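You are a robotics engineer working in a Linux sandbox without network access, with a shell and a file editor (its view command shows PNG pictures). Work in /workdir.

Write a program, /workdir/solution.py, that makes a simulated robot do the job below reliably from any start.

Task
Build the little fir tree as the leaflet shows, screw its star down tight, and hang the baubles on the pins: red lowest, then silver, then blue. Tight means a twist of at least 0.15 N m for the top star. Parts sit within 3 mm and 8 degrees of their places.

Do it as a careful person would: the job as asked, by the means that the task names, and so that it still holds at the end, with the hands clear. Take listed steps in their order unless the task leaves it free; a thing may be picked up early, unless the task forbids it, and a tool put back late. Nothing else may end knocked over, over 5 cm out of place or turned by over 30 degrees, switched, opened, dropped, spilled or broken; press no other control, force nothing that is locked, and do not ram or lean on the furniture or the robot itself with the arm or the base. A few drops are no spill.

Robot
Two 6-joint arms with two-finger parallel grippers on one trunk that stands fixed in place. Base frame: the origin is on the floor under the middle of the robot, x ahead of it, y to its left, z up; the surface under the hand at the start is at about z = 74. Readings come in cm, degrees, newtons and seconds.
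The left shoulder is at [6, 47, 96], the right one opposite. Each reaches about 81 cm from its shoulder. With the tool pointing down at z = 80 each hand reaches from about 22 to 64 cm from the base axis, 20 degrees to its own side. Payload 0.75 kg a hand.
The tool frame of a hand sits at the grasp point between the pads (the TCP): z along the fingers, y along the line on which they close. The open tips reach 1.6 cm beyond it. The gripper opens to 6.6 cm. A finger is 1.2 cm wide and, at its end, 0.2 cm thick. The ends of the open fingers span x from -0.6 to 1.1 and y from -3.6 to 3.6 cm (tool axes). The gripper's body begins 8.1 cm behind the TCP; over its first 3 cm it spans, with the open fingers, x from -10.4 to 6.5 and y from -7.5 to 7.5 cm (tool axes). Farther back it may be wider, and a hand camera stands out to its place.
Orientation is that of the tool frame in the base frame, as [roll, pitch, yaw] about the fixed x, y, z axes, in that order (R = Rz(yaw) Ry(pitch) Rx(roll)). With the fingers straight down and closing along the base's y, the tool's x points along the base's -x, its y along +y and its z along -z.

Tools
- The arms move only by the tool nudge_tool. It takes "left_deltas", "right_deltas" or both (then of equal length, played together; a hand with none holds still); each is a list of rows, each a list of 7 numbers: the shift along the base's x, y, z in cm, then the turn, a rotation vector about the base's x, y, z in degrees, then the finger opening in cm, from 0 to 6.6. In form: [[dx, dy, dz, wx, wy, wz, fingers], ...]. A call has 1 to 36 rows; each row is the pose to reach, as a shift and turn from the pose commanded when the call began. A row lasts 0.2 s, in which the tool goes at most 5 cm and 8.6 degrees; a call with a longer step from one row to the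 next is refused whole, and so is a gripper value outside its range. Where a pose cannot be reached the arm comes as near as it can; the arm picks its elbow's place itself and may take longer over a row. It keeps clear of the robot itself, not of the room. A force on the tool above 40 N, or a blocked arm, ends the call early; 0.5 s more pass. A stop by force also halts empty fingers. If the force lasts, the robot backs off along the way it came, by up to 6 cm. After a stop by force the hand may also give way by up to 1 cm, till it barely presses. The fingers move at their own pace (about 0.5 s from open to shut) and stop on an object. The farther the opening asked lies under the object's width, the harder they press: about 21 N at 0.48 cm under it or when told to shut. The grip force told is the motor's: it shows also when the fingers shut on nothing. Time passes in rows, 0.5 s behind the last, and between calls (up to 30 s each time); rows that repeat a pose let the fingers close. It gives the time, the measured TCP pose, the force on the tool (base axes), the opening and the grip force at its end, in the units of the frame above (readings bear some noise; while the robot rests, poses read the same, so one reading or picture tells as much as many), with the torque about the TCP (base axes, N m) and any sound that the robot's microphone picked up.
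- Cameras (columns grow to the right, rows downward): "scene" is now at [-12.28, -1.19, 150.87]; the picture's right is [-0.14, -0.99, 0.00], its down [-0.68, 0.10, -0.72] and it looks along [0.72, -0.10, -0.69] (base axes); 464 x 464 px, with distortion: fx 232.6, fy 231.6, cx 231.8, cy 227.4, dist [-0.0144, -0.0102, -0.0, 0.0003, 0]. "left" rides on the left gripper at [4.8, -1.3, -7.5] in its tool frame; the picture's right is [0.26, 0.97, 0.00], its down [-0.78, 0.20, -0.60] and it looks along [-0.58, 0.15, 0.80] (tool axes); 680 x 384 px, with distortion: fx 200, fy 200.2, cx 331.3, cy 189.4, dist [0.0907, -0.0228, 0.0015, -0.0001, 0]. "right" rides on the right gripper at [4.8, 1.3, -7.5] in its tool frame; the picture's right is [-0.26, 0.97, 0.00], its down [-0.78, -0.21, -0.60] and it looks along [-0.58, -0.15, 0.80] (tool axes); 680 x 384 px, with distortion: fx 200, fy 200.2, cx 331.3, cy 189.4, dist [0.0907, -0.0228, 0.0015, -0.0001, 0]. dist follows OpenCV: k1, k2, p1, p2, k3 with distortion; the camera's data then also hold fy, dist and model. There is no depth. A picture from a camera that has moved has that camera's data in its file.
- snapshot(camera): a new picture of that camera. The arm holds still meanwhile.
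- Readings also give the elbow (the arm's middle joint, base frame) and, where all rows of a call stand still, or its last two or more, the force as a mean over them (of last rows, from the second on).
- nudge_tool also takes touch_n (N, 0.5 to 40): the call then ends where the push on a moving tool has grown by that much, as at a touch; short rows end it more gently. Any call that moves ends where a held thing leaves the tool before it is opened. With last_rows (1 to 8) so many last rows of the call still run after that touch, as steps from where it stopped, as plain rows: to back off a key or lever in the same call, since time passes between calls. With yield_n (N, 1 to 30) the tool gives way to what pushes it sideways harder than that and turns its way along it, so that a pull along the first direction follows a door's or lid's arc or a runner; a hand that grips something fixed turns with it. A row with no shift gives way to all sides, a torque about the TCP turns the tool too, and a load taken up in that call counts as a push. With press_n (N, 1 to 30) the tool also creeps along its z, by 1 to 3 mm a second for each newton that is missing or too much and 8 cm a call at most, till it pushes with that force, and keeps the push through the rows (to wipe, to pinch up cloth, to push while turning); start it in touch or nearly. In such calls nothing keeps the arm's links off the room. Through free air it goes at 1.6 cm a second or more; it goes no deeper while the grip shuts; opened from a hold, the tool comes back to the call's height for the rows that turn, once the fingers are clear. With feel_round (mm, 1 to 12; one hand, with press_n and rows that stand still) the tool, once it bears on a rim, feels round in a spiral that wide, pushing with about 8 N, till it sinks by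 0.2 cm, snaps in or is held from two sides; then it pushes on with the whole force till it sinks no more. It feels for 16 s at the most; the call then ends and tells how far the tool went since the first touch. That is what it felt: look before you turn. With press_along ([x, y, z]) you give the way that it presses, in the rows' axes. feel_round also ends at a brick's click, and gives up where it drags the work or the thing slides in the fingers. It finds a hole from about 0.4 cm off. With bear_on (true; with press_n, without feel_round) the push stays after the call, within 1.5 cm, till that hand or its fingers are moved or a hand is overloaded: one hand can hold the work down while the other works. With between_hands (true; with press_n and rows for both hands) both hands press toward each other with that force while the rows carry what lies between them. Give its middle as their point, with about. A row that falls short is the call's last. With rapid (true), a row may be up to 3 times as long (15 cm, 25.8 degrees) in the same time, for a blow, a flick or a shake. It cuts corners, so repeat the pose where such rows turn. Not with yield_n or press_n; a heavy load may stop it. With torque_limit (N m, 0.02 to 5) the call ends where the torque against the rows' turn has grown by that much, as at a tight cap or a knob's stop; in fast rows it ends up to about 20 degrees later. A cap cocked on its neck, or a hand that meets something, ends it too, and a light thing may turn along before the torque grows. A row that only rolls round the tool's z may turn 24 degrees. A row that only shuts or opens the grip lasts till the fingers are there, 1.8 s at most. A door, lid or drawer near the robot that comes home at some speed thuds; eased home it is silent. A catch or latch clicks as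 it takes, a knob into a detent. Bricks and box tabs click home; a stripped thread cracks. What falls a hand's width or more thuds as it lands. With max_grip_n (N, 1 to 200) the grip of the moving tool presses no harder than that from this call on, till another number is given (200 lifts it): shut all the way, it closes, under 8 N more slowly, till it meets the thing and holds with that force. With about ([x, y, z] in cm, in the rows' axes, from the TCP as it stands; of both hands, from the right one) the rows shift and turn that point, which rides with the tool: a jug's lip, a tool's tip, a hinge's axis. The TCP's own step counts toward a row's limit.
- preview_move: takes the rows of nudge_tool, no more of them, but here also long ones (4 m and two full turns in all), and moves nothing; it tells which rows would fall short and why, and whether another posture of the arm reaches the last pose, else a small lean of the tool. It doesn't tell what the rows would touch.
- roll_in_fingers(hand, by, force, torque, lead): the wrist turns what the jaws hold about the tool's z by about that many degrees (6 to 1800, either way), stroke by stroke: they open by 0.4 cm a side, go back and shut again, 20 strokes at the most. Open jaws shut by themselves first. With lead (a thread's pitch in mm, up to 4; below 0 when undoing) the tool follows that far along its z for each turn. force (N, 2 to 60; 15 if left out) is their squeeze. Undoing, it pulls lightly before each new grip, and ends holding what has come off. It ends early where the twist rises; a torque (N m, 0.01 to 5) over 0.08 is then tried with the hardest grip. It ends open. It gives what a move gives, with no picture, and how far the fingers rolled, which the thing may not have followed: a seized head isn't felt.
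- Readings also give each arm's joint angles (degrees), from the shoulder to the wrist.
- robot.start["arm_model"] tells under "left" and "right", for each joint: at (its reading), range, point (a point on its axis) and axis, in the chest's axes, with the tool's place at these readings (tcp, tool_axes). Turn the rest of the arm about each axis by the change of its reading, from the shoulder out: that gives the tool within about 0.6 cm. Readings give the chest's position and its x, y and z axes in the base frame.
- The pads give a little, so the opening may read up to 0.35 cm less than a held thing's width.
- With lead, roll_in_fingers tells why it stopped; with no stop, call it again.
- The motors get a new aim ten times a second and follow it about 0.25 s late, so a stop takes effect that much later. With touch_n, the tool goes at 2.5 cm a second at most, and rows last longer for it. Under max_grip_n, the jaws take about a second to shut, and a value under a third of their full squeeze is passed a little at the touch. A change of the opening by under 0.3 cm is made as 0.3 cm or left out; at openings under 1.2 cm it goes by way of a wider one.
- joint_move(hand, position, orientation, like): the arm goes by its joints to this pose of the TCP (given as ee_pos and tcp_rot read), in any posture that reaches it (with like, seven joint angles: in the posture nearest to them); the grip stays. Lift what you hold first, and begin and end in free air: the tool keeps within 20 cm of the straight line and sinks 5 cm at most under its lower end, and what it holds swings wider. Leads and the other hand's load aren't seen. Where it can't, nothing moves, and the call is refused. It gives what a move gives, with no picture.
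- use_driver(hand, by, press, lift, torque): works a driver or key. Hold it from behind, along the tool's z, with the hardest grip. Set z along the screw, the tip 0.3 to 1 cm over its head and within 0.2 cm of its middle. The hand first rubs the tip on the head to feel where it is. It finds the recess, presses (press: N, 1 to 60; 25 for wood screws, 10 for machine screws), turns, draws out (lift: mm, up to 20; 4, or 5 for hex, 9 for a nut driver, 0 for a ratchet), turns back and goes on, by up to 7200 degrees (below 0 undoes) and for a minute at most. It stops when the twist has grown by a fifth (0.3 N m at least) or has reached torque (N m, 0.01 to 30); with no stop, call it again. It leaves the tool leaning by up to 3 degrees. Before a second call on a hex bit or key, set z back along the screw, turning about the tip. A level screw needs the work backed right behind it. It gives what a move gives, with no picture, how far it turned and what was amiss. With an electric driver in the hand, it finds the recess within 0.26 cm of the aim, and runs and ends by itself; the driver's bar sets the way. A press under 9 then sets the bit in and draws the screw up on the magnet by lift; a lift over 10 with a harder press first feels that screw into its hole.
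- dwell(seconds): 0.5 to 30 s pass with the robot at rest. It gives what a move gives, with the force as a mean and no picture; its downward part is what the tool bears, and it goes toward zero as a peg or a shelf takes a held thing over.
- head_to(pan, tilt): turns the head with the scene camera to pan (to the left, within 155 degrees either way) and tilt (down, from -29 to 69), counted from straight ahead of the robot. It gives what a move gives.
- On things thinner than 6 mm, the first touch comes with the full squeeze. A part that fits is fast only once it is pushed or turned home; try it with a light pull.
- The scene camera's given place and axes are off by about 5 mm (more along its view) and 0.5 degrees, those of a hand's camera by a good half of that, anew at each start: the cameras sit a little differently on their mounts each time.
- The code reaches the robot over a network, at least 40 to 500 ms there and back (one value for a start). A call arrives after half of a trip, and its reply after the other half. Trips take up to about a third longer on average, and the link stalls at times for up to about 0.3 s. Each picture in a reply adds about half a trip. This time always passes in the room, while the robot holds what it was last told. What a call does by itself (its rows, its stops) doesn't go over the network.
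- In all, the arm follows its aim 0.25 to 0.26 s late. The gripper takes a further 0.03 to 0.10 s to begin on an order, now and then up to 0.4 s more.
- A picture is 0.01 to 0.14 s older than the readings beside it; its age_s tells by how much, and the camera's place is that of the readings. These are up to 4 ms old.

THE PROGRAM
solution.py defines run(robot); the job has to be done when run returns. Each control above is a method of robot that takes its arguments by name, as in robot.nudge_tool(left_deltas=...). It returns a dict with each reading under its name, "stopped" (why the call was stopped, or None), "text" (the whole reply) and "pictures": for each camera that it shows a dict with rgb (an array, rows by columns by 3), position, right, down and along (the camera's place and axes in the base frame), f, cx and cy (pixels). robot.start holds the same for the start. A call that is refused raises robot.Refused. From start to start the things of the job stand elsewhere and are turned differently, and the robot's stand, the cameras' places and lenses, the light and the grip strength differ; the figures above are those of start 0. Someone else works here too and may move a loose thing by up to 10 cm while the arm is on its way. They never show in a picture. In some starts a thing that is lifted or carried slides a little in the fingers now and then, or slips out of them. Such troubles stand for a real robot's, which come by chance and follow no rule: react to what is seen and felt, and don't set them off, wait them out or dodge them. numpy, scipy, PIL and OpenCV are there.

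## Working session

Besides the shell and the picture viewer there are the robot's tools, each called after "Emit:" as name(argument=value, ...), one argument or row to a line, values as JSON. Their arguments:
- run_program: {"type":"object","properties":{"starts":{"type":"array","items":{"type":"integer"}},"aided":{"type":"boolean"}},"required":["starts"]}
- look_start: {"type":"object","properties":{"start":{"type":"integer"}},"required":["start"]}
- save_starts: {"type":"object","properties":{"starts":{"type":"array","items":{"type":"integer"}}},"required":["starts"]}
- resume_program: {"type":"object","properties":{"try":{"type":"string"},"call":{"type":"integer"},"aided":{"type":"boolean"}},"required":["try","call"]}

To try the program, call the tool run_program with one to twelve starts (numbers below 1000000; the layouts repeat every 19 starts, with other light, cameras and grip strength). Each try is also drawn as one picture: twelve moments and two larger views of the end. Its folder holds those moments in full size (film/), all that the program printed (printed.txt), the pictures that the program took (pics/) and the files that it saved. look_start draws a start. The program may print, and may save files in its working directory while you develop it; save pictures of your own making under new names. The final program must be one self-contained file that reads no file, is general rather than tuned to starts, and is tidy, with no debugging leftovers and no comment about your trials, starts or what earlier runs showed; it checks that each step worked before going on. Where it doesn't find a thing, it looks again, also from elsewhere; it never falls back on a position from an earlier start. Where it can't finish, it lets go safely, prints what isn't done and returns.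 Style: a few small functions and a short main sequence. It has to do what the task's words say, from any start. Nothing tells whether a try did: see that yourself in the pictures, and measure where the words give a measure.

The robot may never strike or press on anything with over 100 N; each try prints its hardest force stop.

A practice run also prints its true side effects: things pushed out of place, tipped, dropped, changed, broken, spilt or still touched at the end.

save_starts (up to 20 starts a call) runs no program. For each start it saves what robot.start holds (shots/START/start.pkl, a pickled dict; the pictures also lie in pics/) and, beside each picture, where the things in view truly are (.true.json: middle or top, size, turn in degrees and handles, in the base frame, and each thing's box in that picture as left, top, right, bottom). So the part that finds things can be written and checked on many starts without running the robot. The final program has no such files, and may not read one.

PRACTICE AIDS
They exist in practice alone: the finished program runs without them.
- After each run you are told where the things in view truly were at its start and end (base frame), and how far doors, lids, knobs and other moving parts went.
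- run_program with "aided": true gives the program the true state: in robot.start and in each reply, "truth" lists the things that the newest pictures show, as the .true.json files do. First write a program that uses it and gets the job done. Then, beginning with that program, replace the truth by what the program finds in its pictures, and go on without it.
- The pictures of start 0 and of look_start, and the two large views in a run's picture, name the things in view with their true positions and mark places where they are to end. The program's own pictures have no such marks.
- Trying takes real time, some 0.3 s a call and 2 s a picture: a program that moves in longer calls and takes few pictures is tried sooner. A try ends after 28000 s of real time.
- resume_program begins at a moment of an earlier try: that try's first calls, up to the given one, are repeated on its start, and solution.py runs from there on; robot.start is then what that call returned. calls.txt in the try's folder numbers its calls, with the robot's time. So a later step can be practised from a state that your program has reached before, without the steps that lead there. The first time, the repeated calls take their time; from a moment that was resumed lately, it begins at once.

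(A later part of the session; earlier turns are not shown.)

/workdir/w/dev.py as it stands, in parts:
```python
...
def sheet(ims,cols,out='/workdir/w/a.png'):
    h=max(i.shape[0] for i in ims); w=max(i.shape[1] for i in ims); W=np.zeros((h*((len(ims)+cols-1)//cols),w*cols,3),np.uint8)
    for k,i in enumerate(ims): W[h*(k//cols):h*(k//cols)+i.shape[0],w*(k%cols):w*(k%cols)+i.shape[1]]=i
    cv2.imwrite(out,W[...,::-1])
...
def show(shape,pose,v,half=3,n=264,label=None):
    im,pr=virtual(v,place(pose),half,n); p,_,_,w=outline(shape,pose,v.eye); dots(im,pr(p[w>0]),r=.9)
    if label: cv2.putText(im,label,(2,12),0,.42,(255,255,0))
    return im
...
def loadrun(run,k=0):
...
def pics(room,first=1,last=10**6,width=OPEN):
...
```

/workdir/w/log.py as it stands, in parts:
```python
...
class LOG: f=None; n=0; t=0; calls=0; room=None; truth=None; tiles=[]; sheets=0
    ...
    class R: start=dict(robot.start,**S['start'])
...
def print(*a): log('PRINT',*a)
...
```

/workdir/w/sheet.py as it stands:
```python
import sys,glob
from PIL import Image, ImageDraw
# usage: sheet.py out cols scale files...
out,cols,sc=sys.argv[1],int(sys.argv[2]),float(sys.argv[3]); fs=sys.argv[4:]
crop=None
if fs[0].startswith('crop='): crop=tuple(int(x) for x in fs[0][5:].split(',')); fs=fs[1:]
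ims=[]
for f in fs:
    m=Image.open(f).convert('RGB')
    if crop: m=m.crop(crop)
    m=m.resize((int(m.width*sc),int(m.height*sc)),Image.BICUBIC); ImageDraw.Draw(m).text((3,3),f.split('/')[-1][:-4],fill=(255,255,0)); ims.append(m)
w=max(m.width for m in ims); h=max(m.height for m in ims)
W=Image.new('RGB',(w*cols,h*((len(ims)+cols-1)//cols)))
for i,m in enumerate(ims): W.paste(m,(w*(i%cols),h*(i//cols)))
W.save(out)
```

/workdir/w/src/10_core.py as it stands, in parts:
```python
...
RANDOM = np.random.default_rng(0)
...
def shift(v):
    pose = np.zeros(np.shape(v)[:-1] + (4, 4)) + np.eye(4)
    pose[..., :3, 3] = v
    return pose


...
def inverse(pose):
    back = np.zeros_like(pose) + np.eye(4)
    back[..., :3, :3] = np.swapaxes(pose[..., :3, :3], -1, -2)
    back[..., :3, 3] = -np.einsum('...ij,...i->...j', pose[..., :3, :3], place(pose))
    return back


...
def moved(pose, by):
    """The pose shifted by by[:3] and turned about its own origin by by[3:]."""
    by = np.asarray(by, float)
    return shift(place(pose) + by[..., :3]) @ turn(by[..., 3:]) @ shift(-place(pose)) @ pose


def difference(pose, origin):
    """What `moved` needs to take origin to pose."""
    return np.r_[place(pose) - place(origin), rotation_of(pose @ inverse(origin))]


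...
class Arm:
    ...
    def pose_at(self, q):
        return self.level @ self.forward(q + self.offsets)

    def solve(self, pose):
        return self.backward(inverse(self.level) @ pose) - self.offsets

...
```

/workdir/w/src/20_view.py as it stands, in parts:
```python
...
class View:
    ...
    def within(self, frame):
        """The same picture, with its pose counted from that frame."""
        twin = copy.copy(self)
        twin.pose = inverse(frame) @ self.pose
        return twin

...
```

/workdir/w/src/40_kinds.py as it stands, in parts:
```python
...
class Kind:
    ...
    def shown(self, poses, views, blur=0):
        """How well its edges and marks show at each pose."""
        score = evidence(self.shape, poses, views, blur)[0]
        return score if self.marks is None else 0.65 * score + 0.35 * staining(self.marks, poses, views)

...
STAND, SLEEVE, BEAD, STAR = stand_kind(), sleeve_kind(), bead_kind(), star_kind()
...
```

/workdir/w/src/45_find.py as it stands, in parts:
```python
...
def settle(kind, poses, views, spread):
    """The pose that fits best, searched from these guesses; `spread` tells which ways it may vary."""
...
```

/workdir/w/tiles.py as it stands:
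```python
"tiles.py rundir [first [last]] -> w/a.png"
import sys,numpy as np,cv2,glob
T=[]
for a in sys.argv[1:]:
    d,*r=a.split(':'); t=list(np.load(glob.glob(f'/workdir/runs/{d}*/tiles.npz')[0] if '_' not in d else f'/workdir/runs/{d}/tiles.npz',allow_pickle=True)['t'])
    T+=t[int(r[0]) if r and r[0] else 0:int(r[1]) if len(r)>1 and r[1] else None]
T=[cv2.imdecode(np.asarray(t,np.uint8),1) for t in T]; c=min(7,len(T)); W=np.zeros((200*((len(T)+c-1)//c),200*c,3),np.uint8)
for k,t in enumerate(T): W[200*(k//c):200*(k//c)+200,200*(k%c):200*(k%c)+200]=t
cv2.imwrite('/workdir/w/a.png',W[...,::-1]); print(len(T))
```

Emit:
run_program(
  starts=[19,20,22,25,26,31,29,37],
)

```text
start 19: the program did not end by itself; ended at 513 s after 203 calls; force stops 0; side effects: none; picture: runs/019_start19/film.png
truly, at the start (base frame, cm): tree stand middle [47.2, -7.4, 83.9], turned 31.0 degrees; trunk sleeve middle [62.6, -40.8, 75.5], turned 83.0 degrees; longest bough middle [44.3, 21.5, 76.2], turned -83.0 degrees; spacer bead middle [49.8, -23.8, 75.7], turned 79.0 degrees; long bough middle [57.0, 25.7, 76.0], turned 99.0 degrees; spacer bead middle [58.4, -28.5, 75.7], turned 58.0 degrees; medium bough middle [38.8, 20.9, 76.2], turned -83.0 degrees; spacer bead middle [47.6, -34.5, 75.7], turned -121.0 degrees; short bough middle [49.7, 22.2, 76.1], turned -83.0 degrees; spacer bead middle [53.0, -30.8, 75.7], turned -49.0 degrees; shortest bough middle [33.3, 20.3, 76.1], turned -83.0 degrees; red ring bauble middle [58.2, -48.4, 77.1], turned 153.0 degrees; red ring bauble middle [47.5, -29.3, 75.7], turned -11.0 degrees; silver ring bauble middle [29.8, -40.2, 77.1], turned -146.0 degrees; silver ring bauble middle [38.2, -23.4, 77.1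], turned 7.0 degrees; blue ring bauble middle [36.4, -38.3, 76.3], turned 104.0 degrees
truly, at the end (base frame, cm): tree stand middle [31.5, -0.2, 83.9], turned 49.0 degrees; trunk sleeve middle [31.5, -0.2, 79.3], turned 57.0 degrees; longest bough middle [31.5, -0.2, 81.2], turned 140.0 degrees; spacer bead middle [31.5, -0.3, 82.5], turned 61.0 degrees; long bough middle [57.0, 25.7, 76.0], turned 99.0 degrees; spacer bead middle [58.4, -28.5, 75.7], turned 58.0 degrees; medium bough middle [38.8, 20.9, 76.2], turned -83.0 degrees; spacer bead middle [47.6, -34.5, 75.7], turned -121.0 degrees; short bough middle [49.7, 22.2, 76.1], turned -83.0 degrees; spacer bead middle [53.0, -30.8, 75.7], turned -49.0 degrees; shortest bough middle [33.3, 20.3, 76.1], turned -83.0 degrees; red ring bauble middle [58.2, -48.4, 77.1], turned 153.0 degrees; red ring bauble middle [47.5, -29.3, 75.7], turned -11.0 degrees; silver ring bauble middle [29.8, -40.2, 77.1], turned -146.0 degrees; silver ring bauble middle [38.2, -23.4, 77.1], turned 7.0 degrees; blue ring bauble middle [36.4, -38.3, 76.3], turned 104.0 degrees

start 20: the program ran to its end; ended at 950 s after 414 calls; force stops 0; side effects: ft bough4 is still touched; picture: runs/019_start20/film.png
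truly, at the start (base frame, cm): tree stand middle [43.0, 5.2, 83.9], turned -147.0 degrees; trunk sleeve middle [60.7, -26.6, 75.7], turned -78.0 degrees; longest bough middle [43.1, 34.6, 76.2], turned -92.0 degrees; spacer bead middle [52.1, -30.5, 75.7], turned -116.0 degrees; long bough middle [54.1, 34.2, 76.2], turned -92.0 degrees; spacer bead middle [31.4, -22.2, 75.7], turned -89.0 degrees; medium bough middle [37.6, 34.8, 76.2], turned -92.0 degrees; spacer bead middle [50.1, -38.6, 75.7], turned -147.0 degrees; short bough middle [48.6, 34.4, 76.1], turned -92.0 degrees; spacer bead middle [43.2, -39.3, 75.7], turned 41.0 degrees; shortest bough middle [32.1, 35.0, 76.1], turned -92.0 degrees; red ring bauble middle [52.5, -12.9, 75.0], turned 136.0 degrees; red ring bauble middle [30.1, -31.1, 77.1], turned -16.0 degrees; silver ring bauble middle [36.7, -18.1, 77.1], turned 93.0 degrees; silver ring bauble middle [36.0, -42.7, 77.1], turned 73.0 degrees; blue ring bauble middle [36.3, -36.9, 76.5], turned 152.0 degrees
truly, at the end (base frame, cm): tree stand middle [35.3, 4.7, 83.9], turned -131.0 degrees; trunk sleeve middle [35.3, 4.7, 79.3], turned 47.0 degrees; longest bough middle [35.3, 4.7, 81.2], turned -41.0 degrees; long bough middle [35.3, 4.7, 84.0], turned 50.0 degrees; medium bough middle [35.3, 4.8, 86.8], turned 139.0 degrees; spacer bead middle [35.3, 4.7, 90.8], turned -134.0 degrees; short bough middle [35.3, 4.7, 89.4], turned -131.0 degrees; spacer bead middle [35.4, 4.7, 88.0], turned -20.0 degrees; shortest bough middle [32.8, 11.0, 93.0], turned 174.0 degrees; red ring bauble middle [52.5, -12.9, 75.0], turned 136.0 degrees; red ring bauble middle [30.1, -31.1, 77.1], turned -16.0 degrees; silver ring bauble middle [36.7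, -18.1, 77.1], turned 93.0 degrees; silver ring bauble middle [36.0, -42.7, 77.1], turned 73.0 degrees; blue ring bauble middle [36.3, -36.9, 76.5], turned 151.0 degrees; blue ring bauble middle [52.3, -44.0, 77.1], turned 40.0 degrees; top star middle [59.7, -31.2, 75.2], turned -142.0 degrees

start 22: the program ran to its end; ended at 1058 s after 493 calls; force stops 0; side effects: ft star on the floor; picture: runs/019_start22/film.png
truly, at the start (base frame, cm): tree stand middle [43.0, 9.9, 83.9], turned 0.0 degrees; trunk sleeve middle [40.1, -5.1, 75.5], turned -5.0 degrees; longest bough middle [42.7, 35.2, 76.2], turned -99.0 degrees; spacer bead middle [47.4, -28.6, 75.7], turned -70.0 degrees; long bough middle [53.5, 33.4, 76.2], turned -99.0 degrees; spacer bead middle [44.9, -13.6, 75.7], turned 86.0 degrees; medium bough middle [38.8, 43.3, 76.0], turned 86.0 degrees; spacer bead middle [29.8, -27.3, 75.7], turned 150.0 degrees; short bough middle [48.1, 34.3, 76.1], turned -99.0 degrees; spacer bead middle [31.6, -34.9, 75.3], turned 7.0 degrees; shortest bough middle [31.8, 36.9, 76.1], turned -99.0 degrees; red ring bauble middle [29.8, -18.4, 77.1], turned 149.0 degrees; red ring bauble middle [51.6, -33.8, 77.1], turned 177.0 degrees; silver ring bauble middle [37.9, -34.0, 77.1], turned -49.0 degrees; silver ring bauble middle [46.3, -33.1, 77.1], turned -8.0 degrees; blue ring bauble middle [59.5, -21.2, 77.1], turned -180.0 degrees
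truly, at the end (base frame, cm): tree stand middle [36.9, 5.3, 83.9], turned -40.0 degrees; longest bough middle [36.9, 5.3, 81.2], turned -41.0 degrees; long bough middle [36.9, 5.3, 84.0], turned 50.0 degrees; medium bough middle [36.9, 5.3, 86.8], turned -41.0 degrees; short bough middle [36.9, 5.3, 89.4], turned 49.0 degrees; shortest bough middle [36.9, 5.3, 92.2], turned 136.0 degrees; red ring bauble middle [29.8, -18.4, 77.1], turned 149.0 degrees; silver ring bauble middle [37.9, -34.0, 77.1], turned -49.0 degrees; blue ring bauble middle [59.5, -21.2, 77.1], turned -180.0 degrees; blue ring bauble middle [54.7, -18.5, 77.1], turned 29.0 degrees; top star middle [42.0, -7.4, 0.9], turned 120.0 degrees; parts board middle [44.5, -21.0, 74.8], turned -90.0 degrees; parts board middle [42.7, 35.2, 74.8], turned -99.0 degrees; tree leaflet middle [70.9, 15.1, 87.3], turned -90.0 degrees
(0); show('regrip')
              ~~~~~~~~^^^^^^^^^^^^^^^^^^^^
  File "solution.py", line 264, in line
    self.follow(self.line_path(poses, step), **options)
    ~~~~~~~~~~~^^^^^^^^^^^^^^^^^^^^^^^^^^^^^^^^^^^^^^^^
  File "solution.py", line 237, in follow
    raise Trouble(f"the {self.side} arm stopped: {reply['stopped'] or 'out of reach'}")
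<run_path>.Trouble: the left arm stopped: out of reach

start 25: the program ran to its end; ended at 724 s after 313 calls; force stops 0; side effects: none; picture: runs/019_start25/film.png
truly, at the start (base frame, cm): tree stand middle [49.3, 3.6, 83.9], turned 36.0 degrees; trunk sleeve middle [48.5, -42.4, 76.1], turned -132.0 degrees; longest bough middle [44.0, 34.3, 76.2], turned -89.0 degrees; spacer bead middle [39.6, -48.2, 74.9], turned 121.0 degrees; long bough middle [59.8, 39.7, 75.1], turned -88.0 degrees; spacer bead middle [37.1, -19.1, 75.7], turned -26.0 degrees; medium bough middle [38.5, 34.2, 76.2], turned -89.0 degrees; spacer bead middle [27.5, -15.3, 74.9], turned -130.0 degrees; short bough middle [49.5, 34.3, 76.1], turned -89.0 degrees; spacer bead middle [58.7, -24.9, 75.7], turned 162.0 degrees; shortest bough middle [33.0, 34.1, 76.1], turned -89.0 degrees; red ring bauble middle [36.2, -30.2, 76.1], turned -95.0 degrees; red ring bauble middle [44.2, -29.5, 77.1], turned -90.0 degrees; silver ring bauble middle [26.3, -23.6, 74.9], turned 6.0 degrees; silver ring bauble middle [48.9, -35.6, 77.1], turned -47.0 degrees; blue ring bauble middle [30.4, -30.6, 77.1], turned -135.0 degrees
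truly, at the end (base frame, cm): tree stand middle [36.3, 4.6, 83.9], turned 51.0 degrees; trunk sleeve middle [36.2, 4.6, 79.3], turned 178.0 degrees; longest bough middle [36.3, 4.6, 81.2], turned -39.0 degrees; spacer bead middle [39.6, -48.2, 74.9], turned 121.0 degrees; spacer bead middle [37.1, -19.1, 75.7], turned -26.0 degrees; medium bough middle [38.5, 34.2, 76.2], turned -89.0 degrees; spacer bead middle [36.3, 4.6, 82.5], turned 85.0 degrees; short bough middle [53.4, 15.2, 74.5], turned -18.0 degrees; spacer bead middle [58.7, -24.9, 75.7], turned 162.0 degrees; shortest bough middle [33.0, 34.1, 76.1], turned -89.0 degrees; red ring bauble middle [36.2, -30.2, 76.1], turned -95.0 degrees; red ring bauble middle [44.2, -29.5, 77.1], turned -90.0 degrees; silver ring bauble middle [26.3, -23.6, 74.9], turned 6.0 degrees; silver ring bauble middle [48.9, -35.6, 77.1], turned -47.0 degrees; blue ring bauble middle [30.4, -30.6, 77.1], turned -135.0 degrees; blue ring bauble middle [25.1, -38.8, 74.9], turned -31.0 degrees

start 26: the program ran to its end; ended at 1041 s after 486 calls; force stops 0; side effects: ft bough4 is still touched; picture: runs/019_start26/film.png
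truly, at the start (base frame, cm): tree stand middle [50.0, -1.7, 83.9], turned -129.0 degrees; trunk sleeve middle [47.0, -18.0, 75.7], turned -107.0 degrees; longest bough middle [43.4, 33.9, 76.2], turned -92.0 degrees; spacer bead middle [28.5, -21.8, 75.7], turned 136.0 degrees; long bough middle [58.1, 41.6, 75.4], turned 91.0 degrees; spacer bead middle [53.2, -17.0, 75.3], turned -2.0 degrees; medium bough middle [37.9, 34.1, 76.2], turned -92.0 degrees; spacer bead middle [40.4, -21.1, 75.7], turned -56.0 degrees; short bough middle [48.9, 33.8, 76.1], turned -92.0 degrees; spacer bead middle [61.7, -28.4, 74.9], turned -145.0 degrees; shortest bough middle [32.4, 34.3, 76.1], turned -92.0 degrees; red ring bauble middle [37.1, -23.0, 76.2], turned -87.0 degrees; red ring bauble middle [48.4, -43.5, 77.1], turned -47.0 degrees; silver ring bauble middle [31.3, -41.9, 77.1], turned -11.0 degrees; silver ring bauble middle [62.8, -34.4, 74.9], turned -12.0 degrees; blue ring bauble middle [37.2, -27.9, 76.4], turned -91.0 degrees
truly, at the end (base frame, cm): tree stand middle [35.8, 3.6, 83.9], turned -128.0 degrees; trunk sleeve middle [35.8, 3.7, 79.3], turned -87.0 degrees; longest bough middle [35.8, 3.6, 81.2], turned 142.0 degrees; long bough middle [35.8, 3.6, 84.0], turned 50.0 degrees; medium bough middle [35.8, 3.6, 86.8], turned -40.0 degrees; short bough middle [35.8, 3.6, 89.4], turned -129.0 degrees; spacer bead middle [35.8, 3.7, 90.8], turned -109.0 degrees; shortest bough middle [35.8, 3.8, 96.1], turned 89.0 degrees; red ring bauble middle [37.1, -23.0, 76.2], turned -87.0 degrees; red ring bauble middle [48.4, -43.5, 77.1], turned -47.0 degrees; silver ring bauble middle [31.3, -41.9, 77.1], turned -11.0 degrees; silver ring bauble middle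 [62.8, -34.4, 74.9], turned -12.0 degrees; blue ring bauble middle [37.2, -27.9, 76.4], turned -91.0 degrees; blue ring bauble middle [57.2, -44.1, 77.1], turned -118.0 degrees; top star middle [39.2, -44.5, 75.7], turned 117.0 degrees; tree leaflet middle [70.9, 2.6, 87.3], turned -90.0 degrees

start 31: the program ran to its end; ended at 755 s after 454 calls; force stops 0; side effects: none; picture: runs/019_start31/film.png
truly, at the start (base frame, cm): tree stand middle [45.4, 9.9, 83.9], turned 163.0 degrees; trunk sleeve middle [43.9, -32.6, 76.1], turned -97.0 degrees; longest bough middle [43.2, 34.2, 76.2], turned -83.0 degrees; spacer bead middle [41.9, -38.6, 75.7], turned 82.0 degrees; long bough middle [54.2, 35.5, 76.2], turned -83.0 degrees; spacer bead middle [57.6, -36.6, 75.7], turned -160.0 degrees; medium bough middle [37.8, 33.6, 76.2], turned -83.0 degrees; spacer bead middle [45.9, -20.8, 75.7], turned 114.0 degrees; short bough middle [48.7, 34.9, 76.1], turned -83.0 degrees; spacer bead middle [54.2, -19.4, 75.7], turned -27.0 degrees; shortest bough middle [32.3, 33.0, 76.1], turned -83.0 degrees; red ring bauble middle [26.5, -25.6, 75.0], turned 51.0 degrees; red ring bauble middle [30.0, -15.5, 77.1], turned -45.0 degrees; silver ring bauble middle [51.6, -36.0, 77.1], turned -44.0 degrees; silver ring bauble middle [58.9, -17.9, 77.1], turned 129.0 degrees; blue ring bauble middle [58.6, -28.5, 77.1], turned 102.0 degrees
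truly, at the end (base frame, cm): tree stand middle [35.9, 3.9, 83.9], turned 140.0 degrees; longest bough middle [35.9, 3.9, 81.2], turned 140.0 degrees; spacer bead middle [41.9, -38.6, 75.7], turned 82.0 degrees; long bough middle [54.2, 35.5, 76.2], turned -83.0 degrees; spacer bead middle [57.6, -36.6, 75.7], turned -159.0 degrees; medium bough middle [37.8, 33.6, 76.2], turned -83.0 degrees; spacer bead middle [45.9, -20.8, 75.7], turned 115.0 degrees; short bough middle [48.7, 34.9, 76.1], turned -83.0 degrees; shortest bough middle [32.3, 33.0, 76.1], turned -83.0 degrees; red ring bauble middle [26.5, -25.6, 75.0], turned 51.0 degrees; red ring bauble middle [30.0, -15.5, 77.1], turned -45.0 degrees; silver ring bauble middle [51.6, -36.0, 77.1], turned -44.0 degrees; silver ring bauble middle [58.9, -17.9, 77.1], turned 129.0 degrees; blue ring bauble middle [58.6, -28.5, 77.1], turned 102.0 degrees; blue ring bauble middle [38.4, -13.3, 77.1], turned 82.0 degrees; top star middle [52.5, -25.6, 75.7], turned -119.0 degrees

start 29: the program ran to its end; ended at 796 s after 454 calls; force stops 0; side effects: none; picture: runs/019_start29/film.png
truly, at the start (base frame, cm): tree stand middle [43.8, 7.6, 83.9], turned 175.0 degrees; trunk sleeve middle [56.9, -39.9, 75.8], turned -158.0 degrees; longest bough middle [44.5, 39.5, 76.2], turned -89.0 degrees; spacer bead middle [25.1, -14.9, 74.9], turned 94.0 degrees; long bough middle [60.4, 42.6, 75.2], turned 105.0 degrees; spacer bead middle [40.4, -37.9, 75.7], turned 64.0 degrees; medium bough middle [39.0, 39.4, 76.2], turned -89.0 degrees; spacer bead middle [50.3, -27.4, 75.7], turned -73.0 degrees; short bough middle [50.0, 39.7, 76.1], turned -89.0 degrees; spacer bead middle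 [44.4, -11.8, 75.2], turned 150.0 degrees; shortest bough middle [33.5, 39.3, 76.1], turned -89.0 degrees; red ring bauble middle [54.3, -22.3, 77.1], turned 172.0 degrees; red ring bauble middle [45.3, -26.8, 77.1], turned -10.0 degrees; silver ring bauble middle [30.6, -25.1, 77.1], turned 140.0 degrees; silver ring bauble middle [58.8, -28.0, 77.1], turned -44.0 degrees; blue ring bauble middle [49.9, -36.0, 77.1], turned 127.0 degrees
truly, at the end (base frame, cm): tree stand middle [36.4, 3.8, 83.9], turned 140.0 degrees; longest bough middle [36.4, 3.8, 81.2], turned -40.0 degrees; spacer bead middle [25.1, -14.9, 74.9], turned 94.0 degrees; long bough middle [60.4, 42.6, 75.2], turned 105.0 degrees; medium bough middle [39.0, 39.4, 76.2], turned -89.0 degrees; spacer bead middle [50.3, -27.4, 75.7], turned -73.0 degrees; short bough middle [50.0, 39.7, 76.1], turned -89.0 degrees; spacer bead middle [44.4, -11.8, 75.2], turned 150.0 degrees; shortest bough middle [33.5, 39.3, 76.1], turned -89.0 degrees; red ring bauble middle [54.3, -22.3, 77.1], turned 172.0 degrees; red ring bauble middle [45.3, -26.8, 77.1], turned -10.0 degrees; silver ring bauble middle [30.6, -25.1, 77.1], turned 140.0 degrees; silver ring bauble middle [58.8, -28.0, 77.1], turned -44.0 degrees; blue ring bauble middle [49.9, -36.0, 77.1], turned 127.0 degrees; blue ring bauble middle [31.1, -20.4, 77.1], turned 90.0 degrees; top star middle [37.0, -24.1, 76.0], turned -36.0 degrees

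start 37: the program ran to its end; ended at 1026 s after 437 calls; force stops 0; side effects: ft bead3 is still touched; picture: runs/019_start37/film.png
truly, at the start (base frame, cm): tree stand middle [39.3, 5.3, 83.9], turned 156.0 degrees; trunk sleeve middle [56.9, -15.5, 75.5], turned 179.0 degrees; longest bough middle [43.7, 32.3, 76.2], turned -85.0 degrees; spacer bead middle [51.3, -28.4, 75.7], turned 44.0 degrees; long bough middle [57.0, 38.2, 75.9], turned 113.0 degrees; spacer bead middle [34.0, -15.9, 75.2], turned 176.0 degrees; medium bough middle [38.2, 31.8, 76.2], turned -85.0 degrees; spacer bead middle [49.7, -16.4, 75.3], turned -176.0 degrees; short bough middle [49.2, 32.7, 76.1], turned -85.0 degrees; spacer bead middle [60.5, -31.8, 75.2], turned 91.0 degrees; shortest bough middle [32.7, 31.3, 76.1], turned -85.0 degrees; red ring bauble middle [46.3, -32.8, 76.1], turned 85.0 degrees; red ring bauble middle [29.1, -37.0, 77.1], turned -40.0 degrees; silver ring bauble middle [35.7, -41.2, 77.1], turned -40.0 degrees; silver ring bauble middle [39.2, -19.8, 77.1], turned -157.0 degrees; blue ring bauble middle [51.1, -40.8, 77.1], turned -83.0 degrees
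truly, at the end (base frame, cm): tree stand middle [35.6, 4.8, 83.9], turned 140.0 degrees; trunk sleeve middle [35.6, 4.8, 79.3], turned 51.0 degrees; longest bough middle [35.6, 4.7, 81.2], turned -40.0 degrees; spacer bead middle [35.6, 4.8, 88.0], turned 33.0 degrees; long bough middle [35.6, 4.8, 84.0], turned -130.0 degrees; spacer bead middle [35.6, 4.8, 82.5], turned -53.0 degrees; medium bough middle [35.7, 4.8, 86.8], turned 140.0 degrees; spacer bead middle [35.7, 4.8, 85.2], turned -165.0 degrees; short bough middle [35.6, 4.8, 89.4], turned 49.0 degrees; spacer bead middle [38.8, -0.6, 90.2], turned 176.0 degrees; shortest bough middle [32.7, 31.3, 76.1], turned -85.0 degrees; red ring bauble middle [46.3, -32.8, 76.1], turned 85.0 degrees; red ring bauble middle [29.1, -37.0, 77.1], turned -40.0 degrees; silver ring bauble middle [35.7, -41.2, 77.1], turned -40.0 degrees; silver ring bauble middle [39.2, -19.8, 77.1], turned -157.0 degrees; blue ring bauble middle [51.1, -40.8, 77.1], turned -83.0 degrees
```

```bash
cd /workdir; for s in 19 20 25 26 31 29 37 22; do echo == $s; grep "PRINT\|!!\|WIGG\|Error\|found" runs/019_start$s/log.txt | cut -c1-130 | head -7; grep MARK runs/019_start$s/log.txt | tail -1; done; tail -5 runs/019_start19/log.txt | cut -c1-150; cat runs/019_start19/printed.txt | tail -5
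```

```text
== 19
82 187s found 18 
194 481s MARK done2 cpu 68
== 20
84 169s found 18 
190 440s   WIGGLES 1 True 17.051399964301673 [ 0.15 -0.04  0.18]
408 930s PRINT the stand is not to be seen
409 932s PRINT no room to take the shortest bough over
410 936s PRINT no room to take the shortest bough over
411 939s PRINT no room to take the shortest bough over
412 943s PRINT no room to take the shortest bough over
385 877s MARK done8 cpu 91
== 25
83 156s found 18 
173 382s   !! nudge_tool None ["right hand out of reach, approached as far as the arm can: row 5 (row 5: the arm would meet the ro
174 383s PRINT the right arm stopped: out of reach
233 511s PRINT there was no room to pick the long bough up
249 552s PRINT there was no room to pick the long bough up
265 596s PRINT there was no room to pick the long bough up
281 636s PRINT there was no room to pick the long bough up
206 445s MARK done2 cpu 68
== 26
83 157s found 18 
190 416s   WIGGLES 3 True 18.565165458644678 [-0.2   0.13  0.06]
193 426s   WIGGLES 2 True 16.965165458644684 [-0.41  0.14  0.08]
407 856s PRINT the stand is not to be seen
420 886s PRINT the stand is not to be seen
433 922s PRINT the stand is not to be seen
446 946s PRINT the stand is not to be seen
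384 802s MARK done8 cpu 87
== 31
82 144s found 18 
162 338s   !! nudge_tool None ["left hand out of reach, approached as far as the arm can: row 35 (row 35: the arm would meet the r
162 338s PRINT the left arm stopped: out of reach
222 426s found 18 []
222 426s PRINT no longest bough was in sight
280 509s found 18 []
280 509s PRINT no longest bough was in sight
132 274s MARK done0 cpu 61
== 29
82 154s found 18 
162 349s   !! nudge_tool None ["left hand out of reach, approached as far as the arm can: row 35 (row 35: the arm would meet the r
162 349s PRINT the left arm stopped: out of reach
222 443s found 18 []
222 443s PRINT no longest bough was in sight
280 531s found 18 []
280 531s PRINT no longest bough was in sight
132 284s MARK done0 cpu 61
== 37
81 166s found 18 
371 868s PRINT the stand is not to be seen
384 901s PRINT the stand is not to be seen
397 931s PRINT the stand is not to be seen
410 959s PRINT the stand is not to be seen
423 991s PRINT the stand is not to be seen
436 1023s PRINT the stand is not to be seen
347 806s MARK done7 cpu 94
== 22
82 152s found 18 
406 863s PRINT the stand is not to be seen
444 946s   !! nudge_tool stopped in row 2 (right hand): the held thing left the tool; the commanded pose is now the measured one [
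470 997s   !! nudge_tool None ['heard: thud']
493 1058s   !! nudge_tool None ['left hand out of reach, approached as far as the arm can: row 4 (row 4: the arm is stretched; sho
464 984s MARK star_on cpu 111
180 454s held bead 1 0.51 [ 0.07 -0.01 -0.05 -0.25 -0.33  0.18]
194 481s height 0.01 0.61 [ 0.02  0.04  0.01  0.01 -0.   -0.  ]
194 481s MARK done2 cpu 68
199 497s refit long bough True 0.64 [56.93 25.35 75.99] [-0.02  0.04  0.1  -0.22  0.77  0.04]
203 512s refit long bough True 0.65 [56.93 25.36 75.99] [ 0.    0.01  0.    0.17 -0.15  0.08]
```

```bash
cd /workdir && grep -A200 "MARK done9" runs/019_start22/log.txt | cut -c1-170 | head -60
```

```text
423 898s MARK done9 cpu 102
428 909s refit star True 0.70 [ 35.3  -28.9   75.56] [ 0.02 -0.02 -0.1  -0.79  0.16 -0.27]
428 909s refit silver bauble True 0.54 [ 37.42 -34.1   75.99] [ 0.02 -0.04 -0.11  0.21  0.45  3.22]
432 918s closed star right 2.39 [0.23 0.08 0.11]
434 920s held star 1 0.43 [ -0.12  -0.01  -0.24  -0.01 -13.21  -0.34]
434 920s handover
440 936s held star 3 0.42 [ 0.08 -0.01 -0.24 -0.02 -1.36 -0.31]
444 946s   !! nudge_tool stopped in row 2 (right hand): the held thing left the tool; the commanded pose is now the measured one []
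444 946s closed star left 0.68 [-0.78 -0.32 -0.08]
448 949s held star 2 0.53 [-0.24 -0.03  1.85 -1.28 -1.54  0.34]
449 956s way cost 0.00
449 956s MARK heldstar cpu 109
453 964s held star 2 0.34 [ 0.01  0.   -0.04 -0.02  0.41  0.03]
453 964s tree True [0.31 0.29] [36.52  5.24 74.01] -37.3 [ 0.02 -0.03  0.01  0.  ]
455 970s held star 1 0.22 [-0.02  0.   -0.04  0.22  1.32  0.12]
460 981s star by observer [-0.01 -0.05 -0.28  0.16 -1.76  0.75]
460 981s tree False [0.15 0.13] [36.52  5.24 74.01] -37.3 [0. 0. 0. 0.]
460 981s stand corr [0.01 0.05 0.28 0.   0.   0.  ]
461 982s    above foot 20.95 lag [-0.87 -0.46  0.56] rot [-0.58  0.53 -0.36] f [ 4.4 -5.   1. ] tq [0.07 0.03 0.02] w 0.68
462 982s ('seen foot 20.79', array([ 0.05, -0.04, -0.16, -0.07, -0.82,  0.63]))
463 984s    on foot 19.85 lag [-0.87 -0.49  0.37] rot [-0.73  0.52 -0.3 ] f [ 2.1 -3.6  1.7] tq [ 0.08  0.05 -0.01] w 0.68
464 984s ('seen foot 19.68', array([ 0.04, -0.05, -0.18,  0.49, -0.84,  0.65]))
464 984s MARK star_on cpu 111
465 988s    stroke0.0 foot 20.68 lag [-1.02 -0.44  1.08] rot [-0.37  0.84  0.02] f [-1.1  0.6  0.1] tq [0.07 0.06 0.  ] w 0.68
466 990s    stroke0.1 foot 21.03 lag [-0.86 -0.52  0.62] rot [ 0.88  0.26 -0.  ] f [-2.6  3.  -1.1] tq [-0.09 -0.05  0.05] w 0.68
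467 994s    stroke0.2 foot 21.33 lag [-0.65 -0.3   0.57] rot [ 1.19 -0.76  0.14] f [-2.   3.2 -0.7] tq [-0.04 -0.09  0.04] w 0.68
468 994s ('seen foot 21.19', array([ 0.08, -0.09, -0.14,  0.19,  0.58,  1.02]))
470 997s   !! nudge_tool None ['heard: thud']
472 1006s    regrip foot 21.88 lag [-0.72 -0.47  0.27] rot [-0.53  0.61 -0.03] f [-0.1  0.9 -0.4] tq [-0.05 -0.06  0.02] w 0.0
473 1009s    stroke1.0 foot 22.81 lag [-1.06 -0.44  1.18] rot [-0.4   0.76  0.08] f [-1.7  1.3 -1.4] tq [-0.02  0.    0.  ] w 0.0
474 1012s    stroke1.1 foot 23.12 lag [-0.93 -0.48  0.58] rot [1.15 0.38 0.  ] f [-2.9  4.2 -1.3] tq [-0.05 -0.08 -0.01] w 0.0
475 1015s    stroke1.2 foot 23.47 lag [-0.69 -0.4   0.62] rot [ 0.89 -0.72 -0.06] f [-2.   4.  -1.7] tq [-0.04 -0.06  0.03] w 0.0
476 1015s ('seen foot 23.33', array([ 0.03, -0.04, -0.15, -0.16, -0.28, -0.  ]))
480 1027s    regrip foot 24.21 lag [-0.77 -0.37  0.45] rot [-0.26  0.82 -0.21] f [-1.9  2.3 -1.8] tq [-0.05 -0.06 -0.01] w 0.0
481 1030s    stroke2.0 foot 25.05 lag [-1.05 -0.43  1.1 ] rot [-0.43  0.73 -0.31] f [-0.2  0.5  0.2] tq [-0.04 -0.04  0.03] w 0.0
482 1033s    stroke2.1 foot 25.41 lag [-0.92 -0.51  0.62] rot [0.94 0.28 0.34] f [-2.7  3.2 -1.6] tq [-0.07  0.   -0.02] w 0.0
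483 1036s    stroke2.2 foot 25.69 lag [-0.77 -0.34  0.54] rot [ 1.04 -0.71  0.3 ] f [-3.2  3.9 -2.7] tq [-0.02 -0.04  0.03] w 0.0
484 1036s ('seen foot 25.69', array([0., 0., 0., 0., 0., 0.]))
488 1048s    regrip foot 25.89 lag [-0.71 -0.53 -0.09] rot [-0.01  0.75 -0.2 ] f [ 2.4 -2.8  1.6] tq [0.06 0.06 0.  ] w 0.0
489 1051s    stroke3.0 foot 26.81 lag [-1.04 -0.47  1.19] rot [-0.4   0.66 -0.12] f [-2.   3.3 -1.1] tq [-0.06 -0.05  0.  ] w 0.0
490 1054s    stroke3.1 foot 27.25 lag [-0.9  -0.47  0.7 ] rot [1.04 0.24 0.11] f [-2.1  4.  -1.9] tq [-0.04 -0.06  0.04] w 0.0
491 1057s    stroke3.2 foot 27.61 lag [-0.74 -0.43  0.62] rot [ 0.86 -0.6   0.22] f [-0.9  2.9 -1.1] tq [-0.03 -0.04  0.01] w 0.0
492 1057s ('seen foot 27.61', array([0., 0., 0., 0., 0., 0.]))
493 1058s   !! nudge_tool None ['left hand out of reach, approached as far as the arm can: row 4 (row 4: the arm is stretched; short by 0.3 cm and 0.0 degrees)']
493 1058s Traceback (most recent call last):
  File "solution.py", line 1837, in run
    try: f(Spy(robot))
         ~^^^^^^^^^^^^
  File "solution.py", line 1883, in run
    part=fetch(room,tg); mark('heldstar'); star_test(room,part,tg); part.put(part.pose,room.stand)
                                           ~~~~~~~~~^^^^^^^^^^^^^^
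  File "solution.py", line 1868, in star_test
    h=foot(); arm.line(at(h,-180),step=.2); arm.grip(6.6); arm.line(*[at(h,y) for y in (-120,-60,0)]); arm.grip(0); show('regrip')
              ~~~~~~~~^^^^^^^^^^^^^^^^^^^^
  File "solution.py", line 264, in line
    self.follow(self.line_path(poses, step), **options)
    ~~~~~~~~~~~^^^^^^^^^^^^^^^^^^^^^^^^^^^^^^^^^^^^^^^^
  File "solution.py", line 237, in follow
    raise Trouble(f"the {self.side} arm stopped: {reply['stopped'] or 'out of reach'}")
<run_path>.Trouble: the left arm stopped: out of reach
```

```bash
cd /workdir && grep -h "!!" runs/019_start{25,31,29}/log.txt | cut -c60-330; sed -n '438,448p' runs/019_start22/calls.txt; ls runs/019_start22/pics | grep png | tail -24 | tr '\n' ' '; python w/tiles.py 019_start22:-21
```

```text
proached as far as the arm can: row 5 (row 5: the arm would meet the robot's body; short by 0.4 cm and 0.0 degrees)"]
roached as far as the arm can: row 35 (row 35: the arm would meet the robot's body; short by 2.6 cm and 4.0 degrees)"]
roached as far as the arm can: row 35 (row 35: the arm would meet the robot's body; short by 2.0 cm and 3.0 degrees)"]
438 936.1 s nudge_tool
439 936.2 s snapshot
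440 936.4 s snapshot
441 943.1 s nudge_tool
442 943.2 s snapshot
443 945.5 s nudge_tool
444 946.4 s nudge_tool
445 947.6 s nudge_tool
446 949.4 s nudge_tool
447 949.5 s snapshot
448 949.6 s snapshot
460_left.png 468_left.png 471_left.png 474_right.png 476_right.png 478_right.png 482_right.png 485_left.png 487_left.png 488_right.png 490_left.png 496_left.png 497_right.png 500_left.png 502_left.png 504_left.png 507_right.png 509_right.png 511_right.png 513_right.png 517_right.png 526_right.png 534_right.png 543_right.png 21
```

View /workdir/w/a.png

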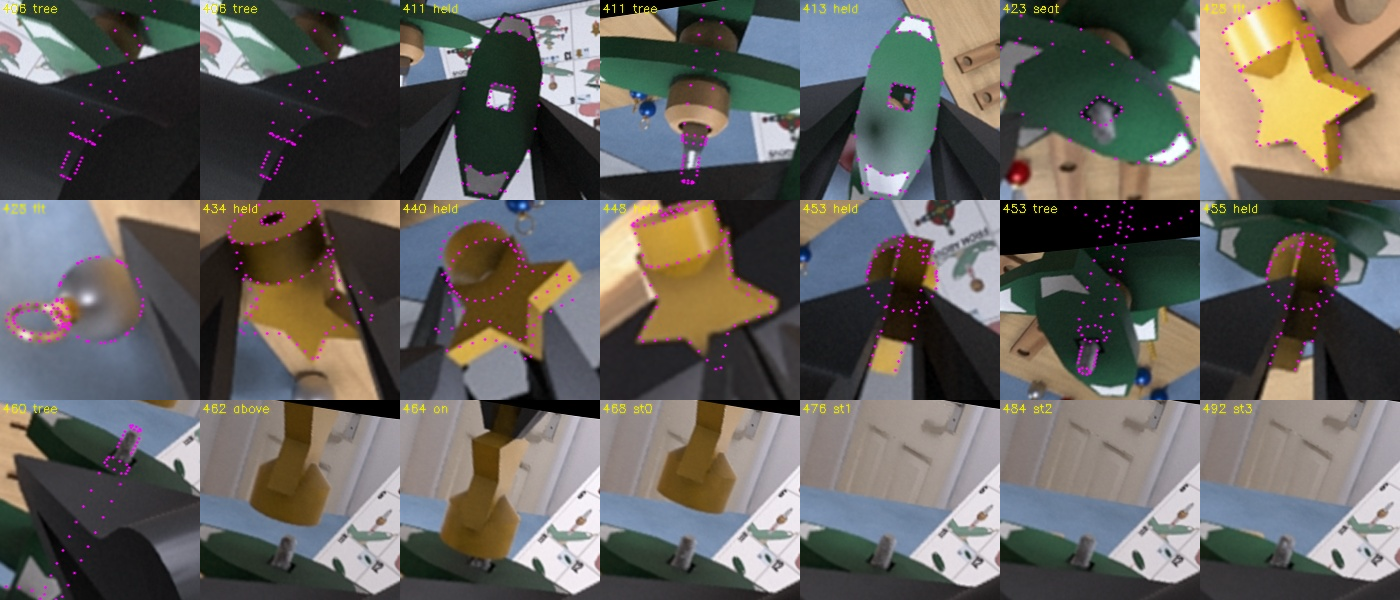

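```bash
cd /workdir/runs/019_start22/pics && python ../../../w/sheet.py /workdir/w/a.png 3 0.72 478_right.png 482_right.png 485_left.png 487_left.png 488_right.png 490_left.png 496_left.png 497_right.png 500_left.png
```

```text
(no output)
```

View /workdir/w/a.png

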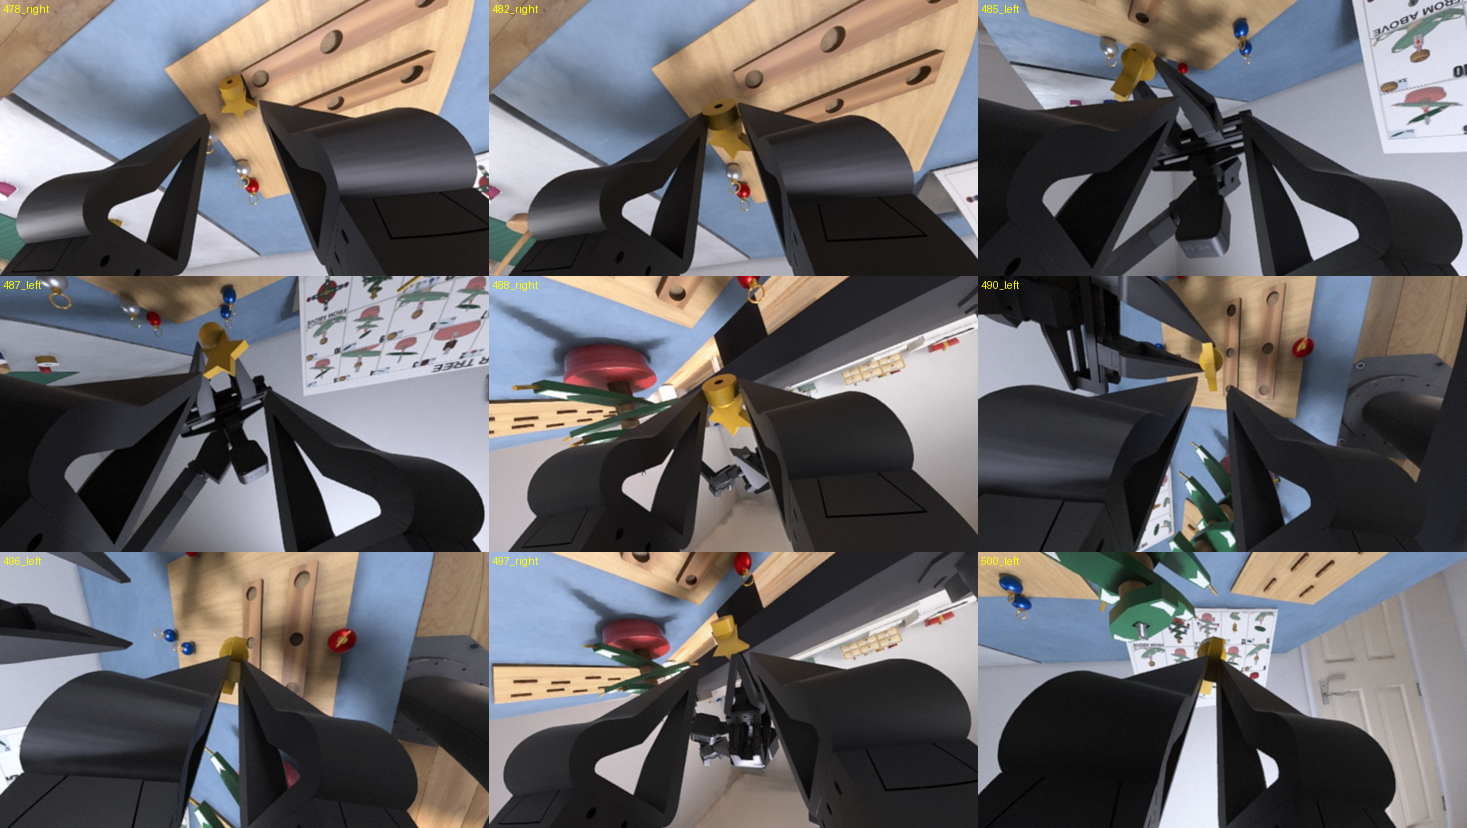

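```bash
cd /workdir && export OMP_NUM_THREADS=1 OPENBLAS_NUM_THREADS=1 && cat > /tmp/t.py <<'EOF'
exec(open('/workdir/w/dev.py').read())
room=loadrun('019_start22','done9'); V={v.n:v for v in pics(room,474,500,2.2)}
st=[p for p in room.parts if p.kind is STAR][0]; L,R=room.arms
tool=lambda v:v.arm.pose_at(v.joints)
print('R tool at pick',tool(V[482])); seat0=inverse(tool(V[478])@shift(6*Z))@st.pose; print('seat0',seat0)
def wide(T,vs,sp=(.5,.5,.5,12,12,12)):
    g=moved(T,RANDOM.normal(size=(6000,6))*sp*np.linspace(0,1,6000)[:,None]); return settle(STAR,g,vs,sp)
ims=[]
for n in (482,488):
    v=V[n].within(tool(V[n])); s=wide(seat0,[v],(.5,.05,.5,3,15,3)); print(n,difference(s,seat0),STAR.shown(s,[v])); ims.append(show(STAR.shape,s,v,3.2,280,str(n)))
T=tool(V[488])@s; print('star by R',T)
T2=wide(T,[V[485],V[487],V[490]]); print('by L',difference(T2,T),STAR.shown(T2,[V[485],V[487],V[490]]))
ims+=[show(STAR.shape,T2,V[n],3.2,280,str(n)) for n in (485,487,490)]
print('star in L goal frame',inverse(tool(V[490])@shift(6*Z))@T2); print('L after',difference(tool(V[496]),tool(V[490])@shift(6*Z)))
print(L.solve(tool(V[490])),R.solve(tool(V[488])))
sheet(ims,5)
EOF
python /tmp/t.py
```

```text
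R tool at pick [[ -0.98   0.21   0.05  33.33]
 [  0.21   0.98  -0.02 -28.57]
 [ -0.05  -0.01  -1.    82.52]
 [  0.     0.     0.     1.  ]]
seat0 [[-0.03 -0.24 -0.97 -1.8 ]
 [ 0.99 -0.15  0.01 -0.16]
 [-0.15 -0.96  0.25  2.06]
 [ 0.    0.    0.    1.  ]]
482 [ -0.33   0.02   0.16   0.09 -13.     1.61] 0.5804938816234724
488 [ -0.3    0.02   0.1   -0.69 -13.23   2.04] 0.5954456097625042
star by R [[ -0.43   0.77  -0.47  35.5 ]
 [ -0.87  -0.22   0.44 -15.27]
 [  0.24   0.6    0.76  89.08]
 [  0.     0.     0.     1.  ]]
by L [ 0.21 -0.39  0.24 -7.75  8.82 16.4 ] 0.672657536493463
star in L goal frame [[ 0.93 -0.36 -0.01 -0.06]
 [-0.36 -0.93  0.   -0.15]
 [-0.01  0.   -1.    0.58]
 [ 0.    0.    0.    1.  ]]
L after [-0.77 -0.25  0.18 -0.13  0.33 -0.65]
[ 70.58  43.1   54.28 -21.78  50.55 152.59] [  26.27   40.97   75.7    40.94   95.38 -125.88]
```

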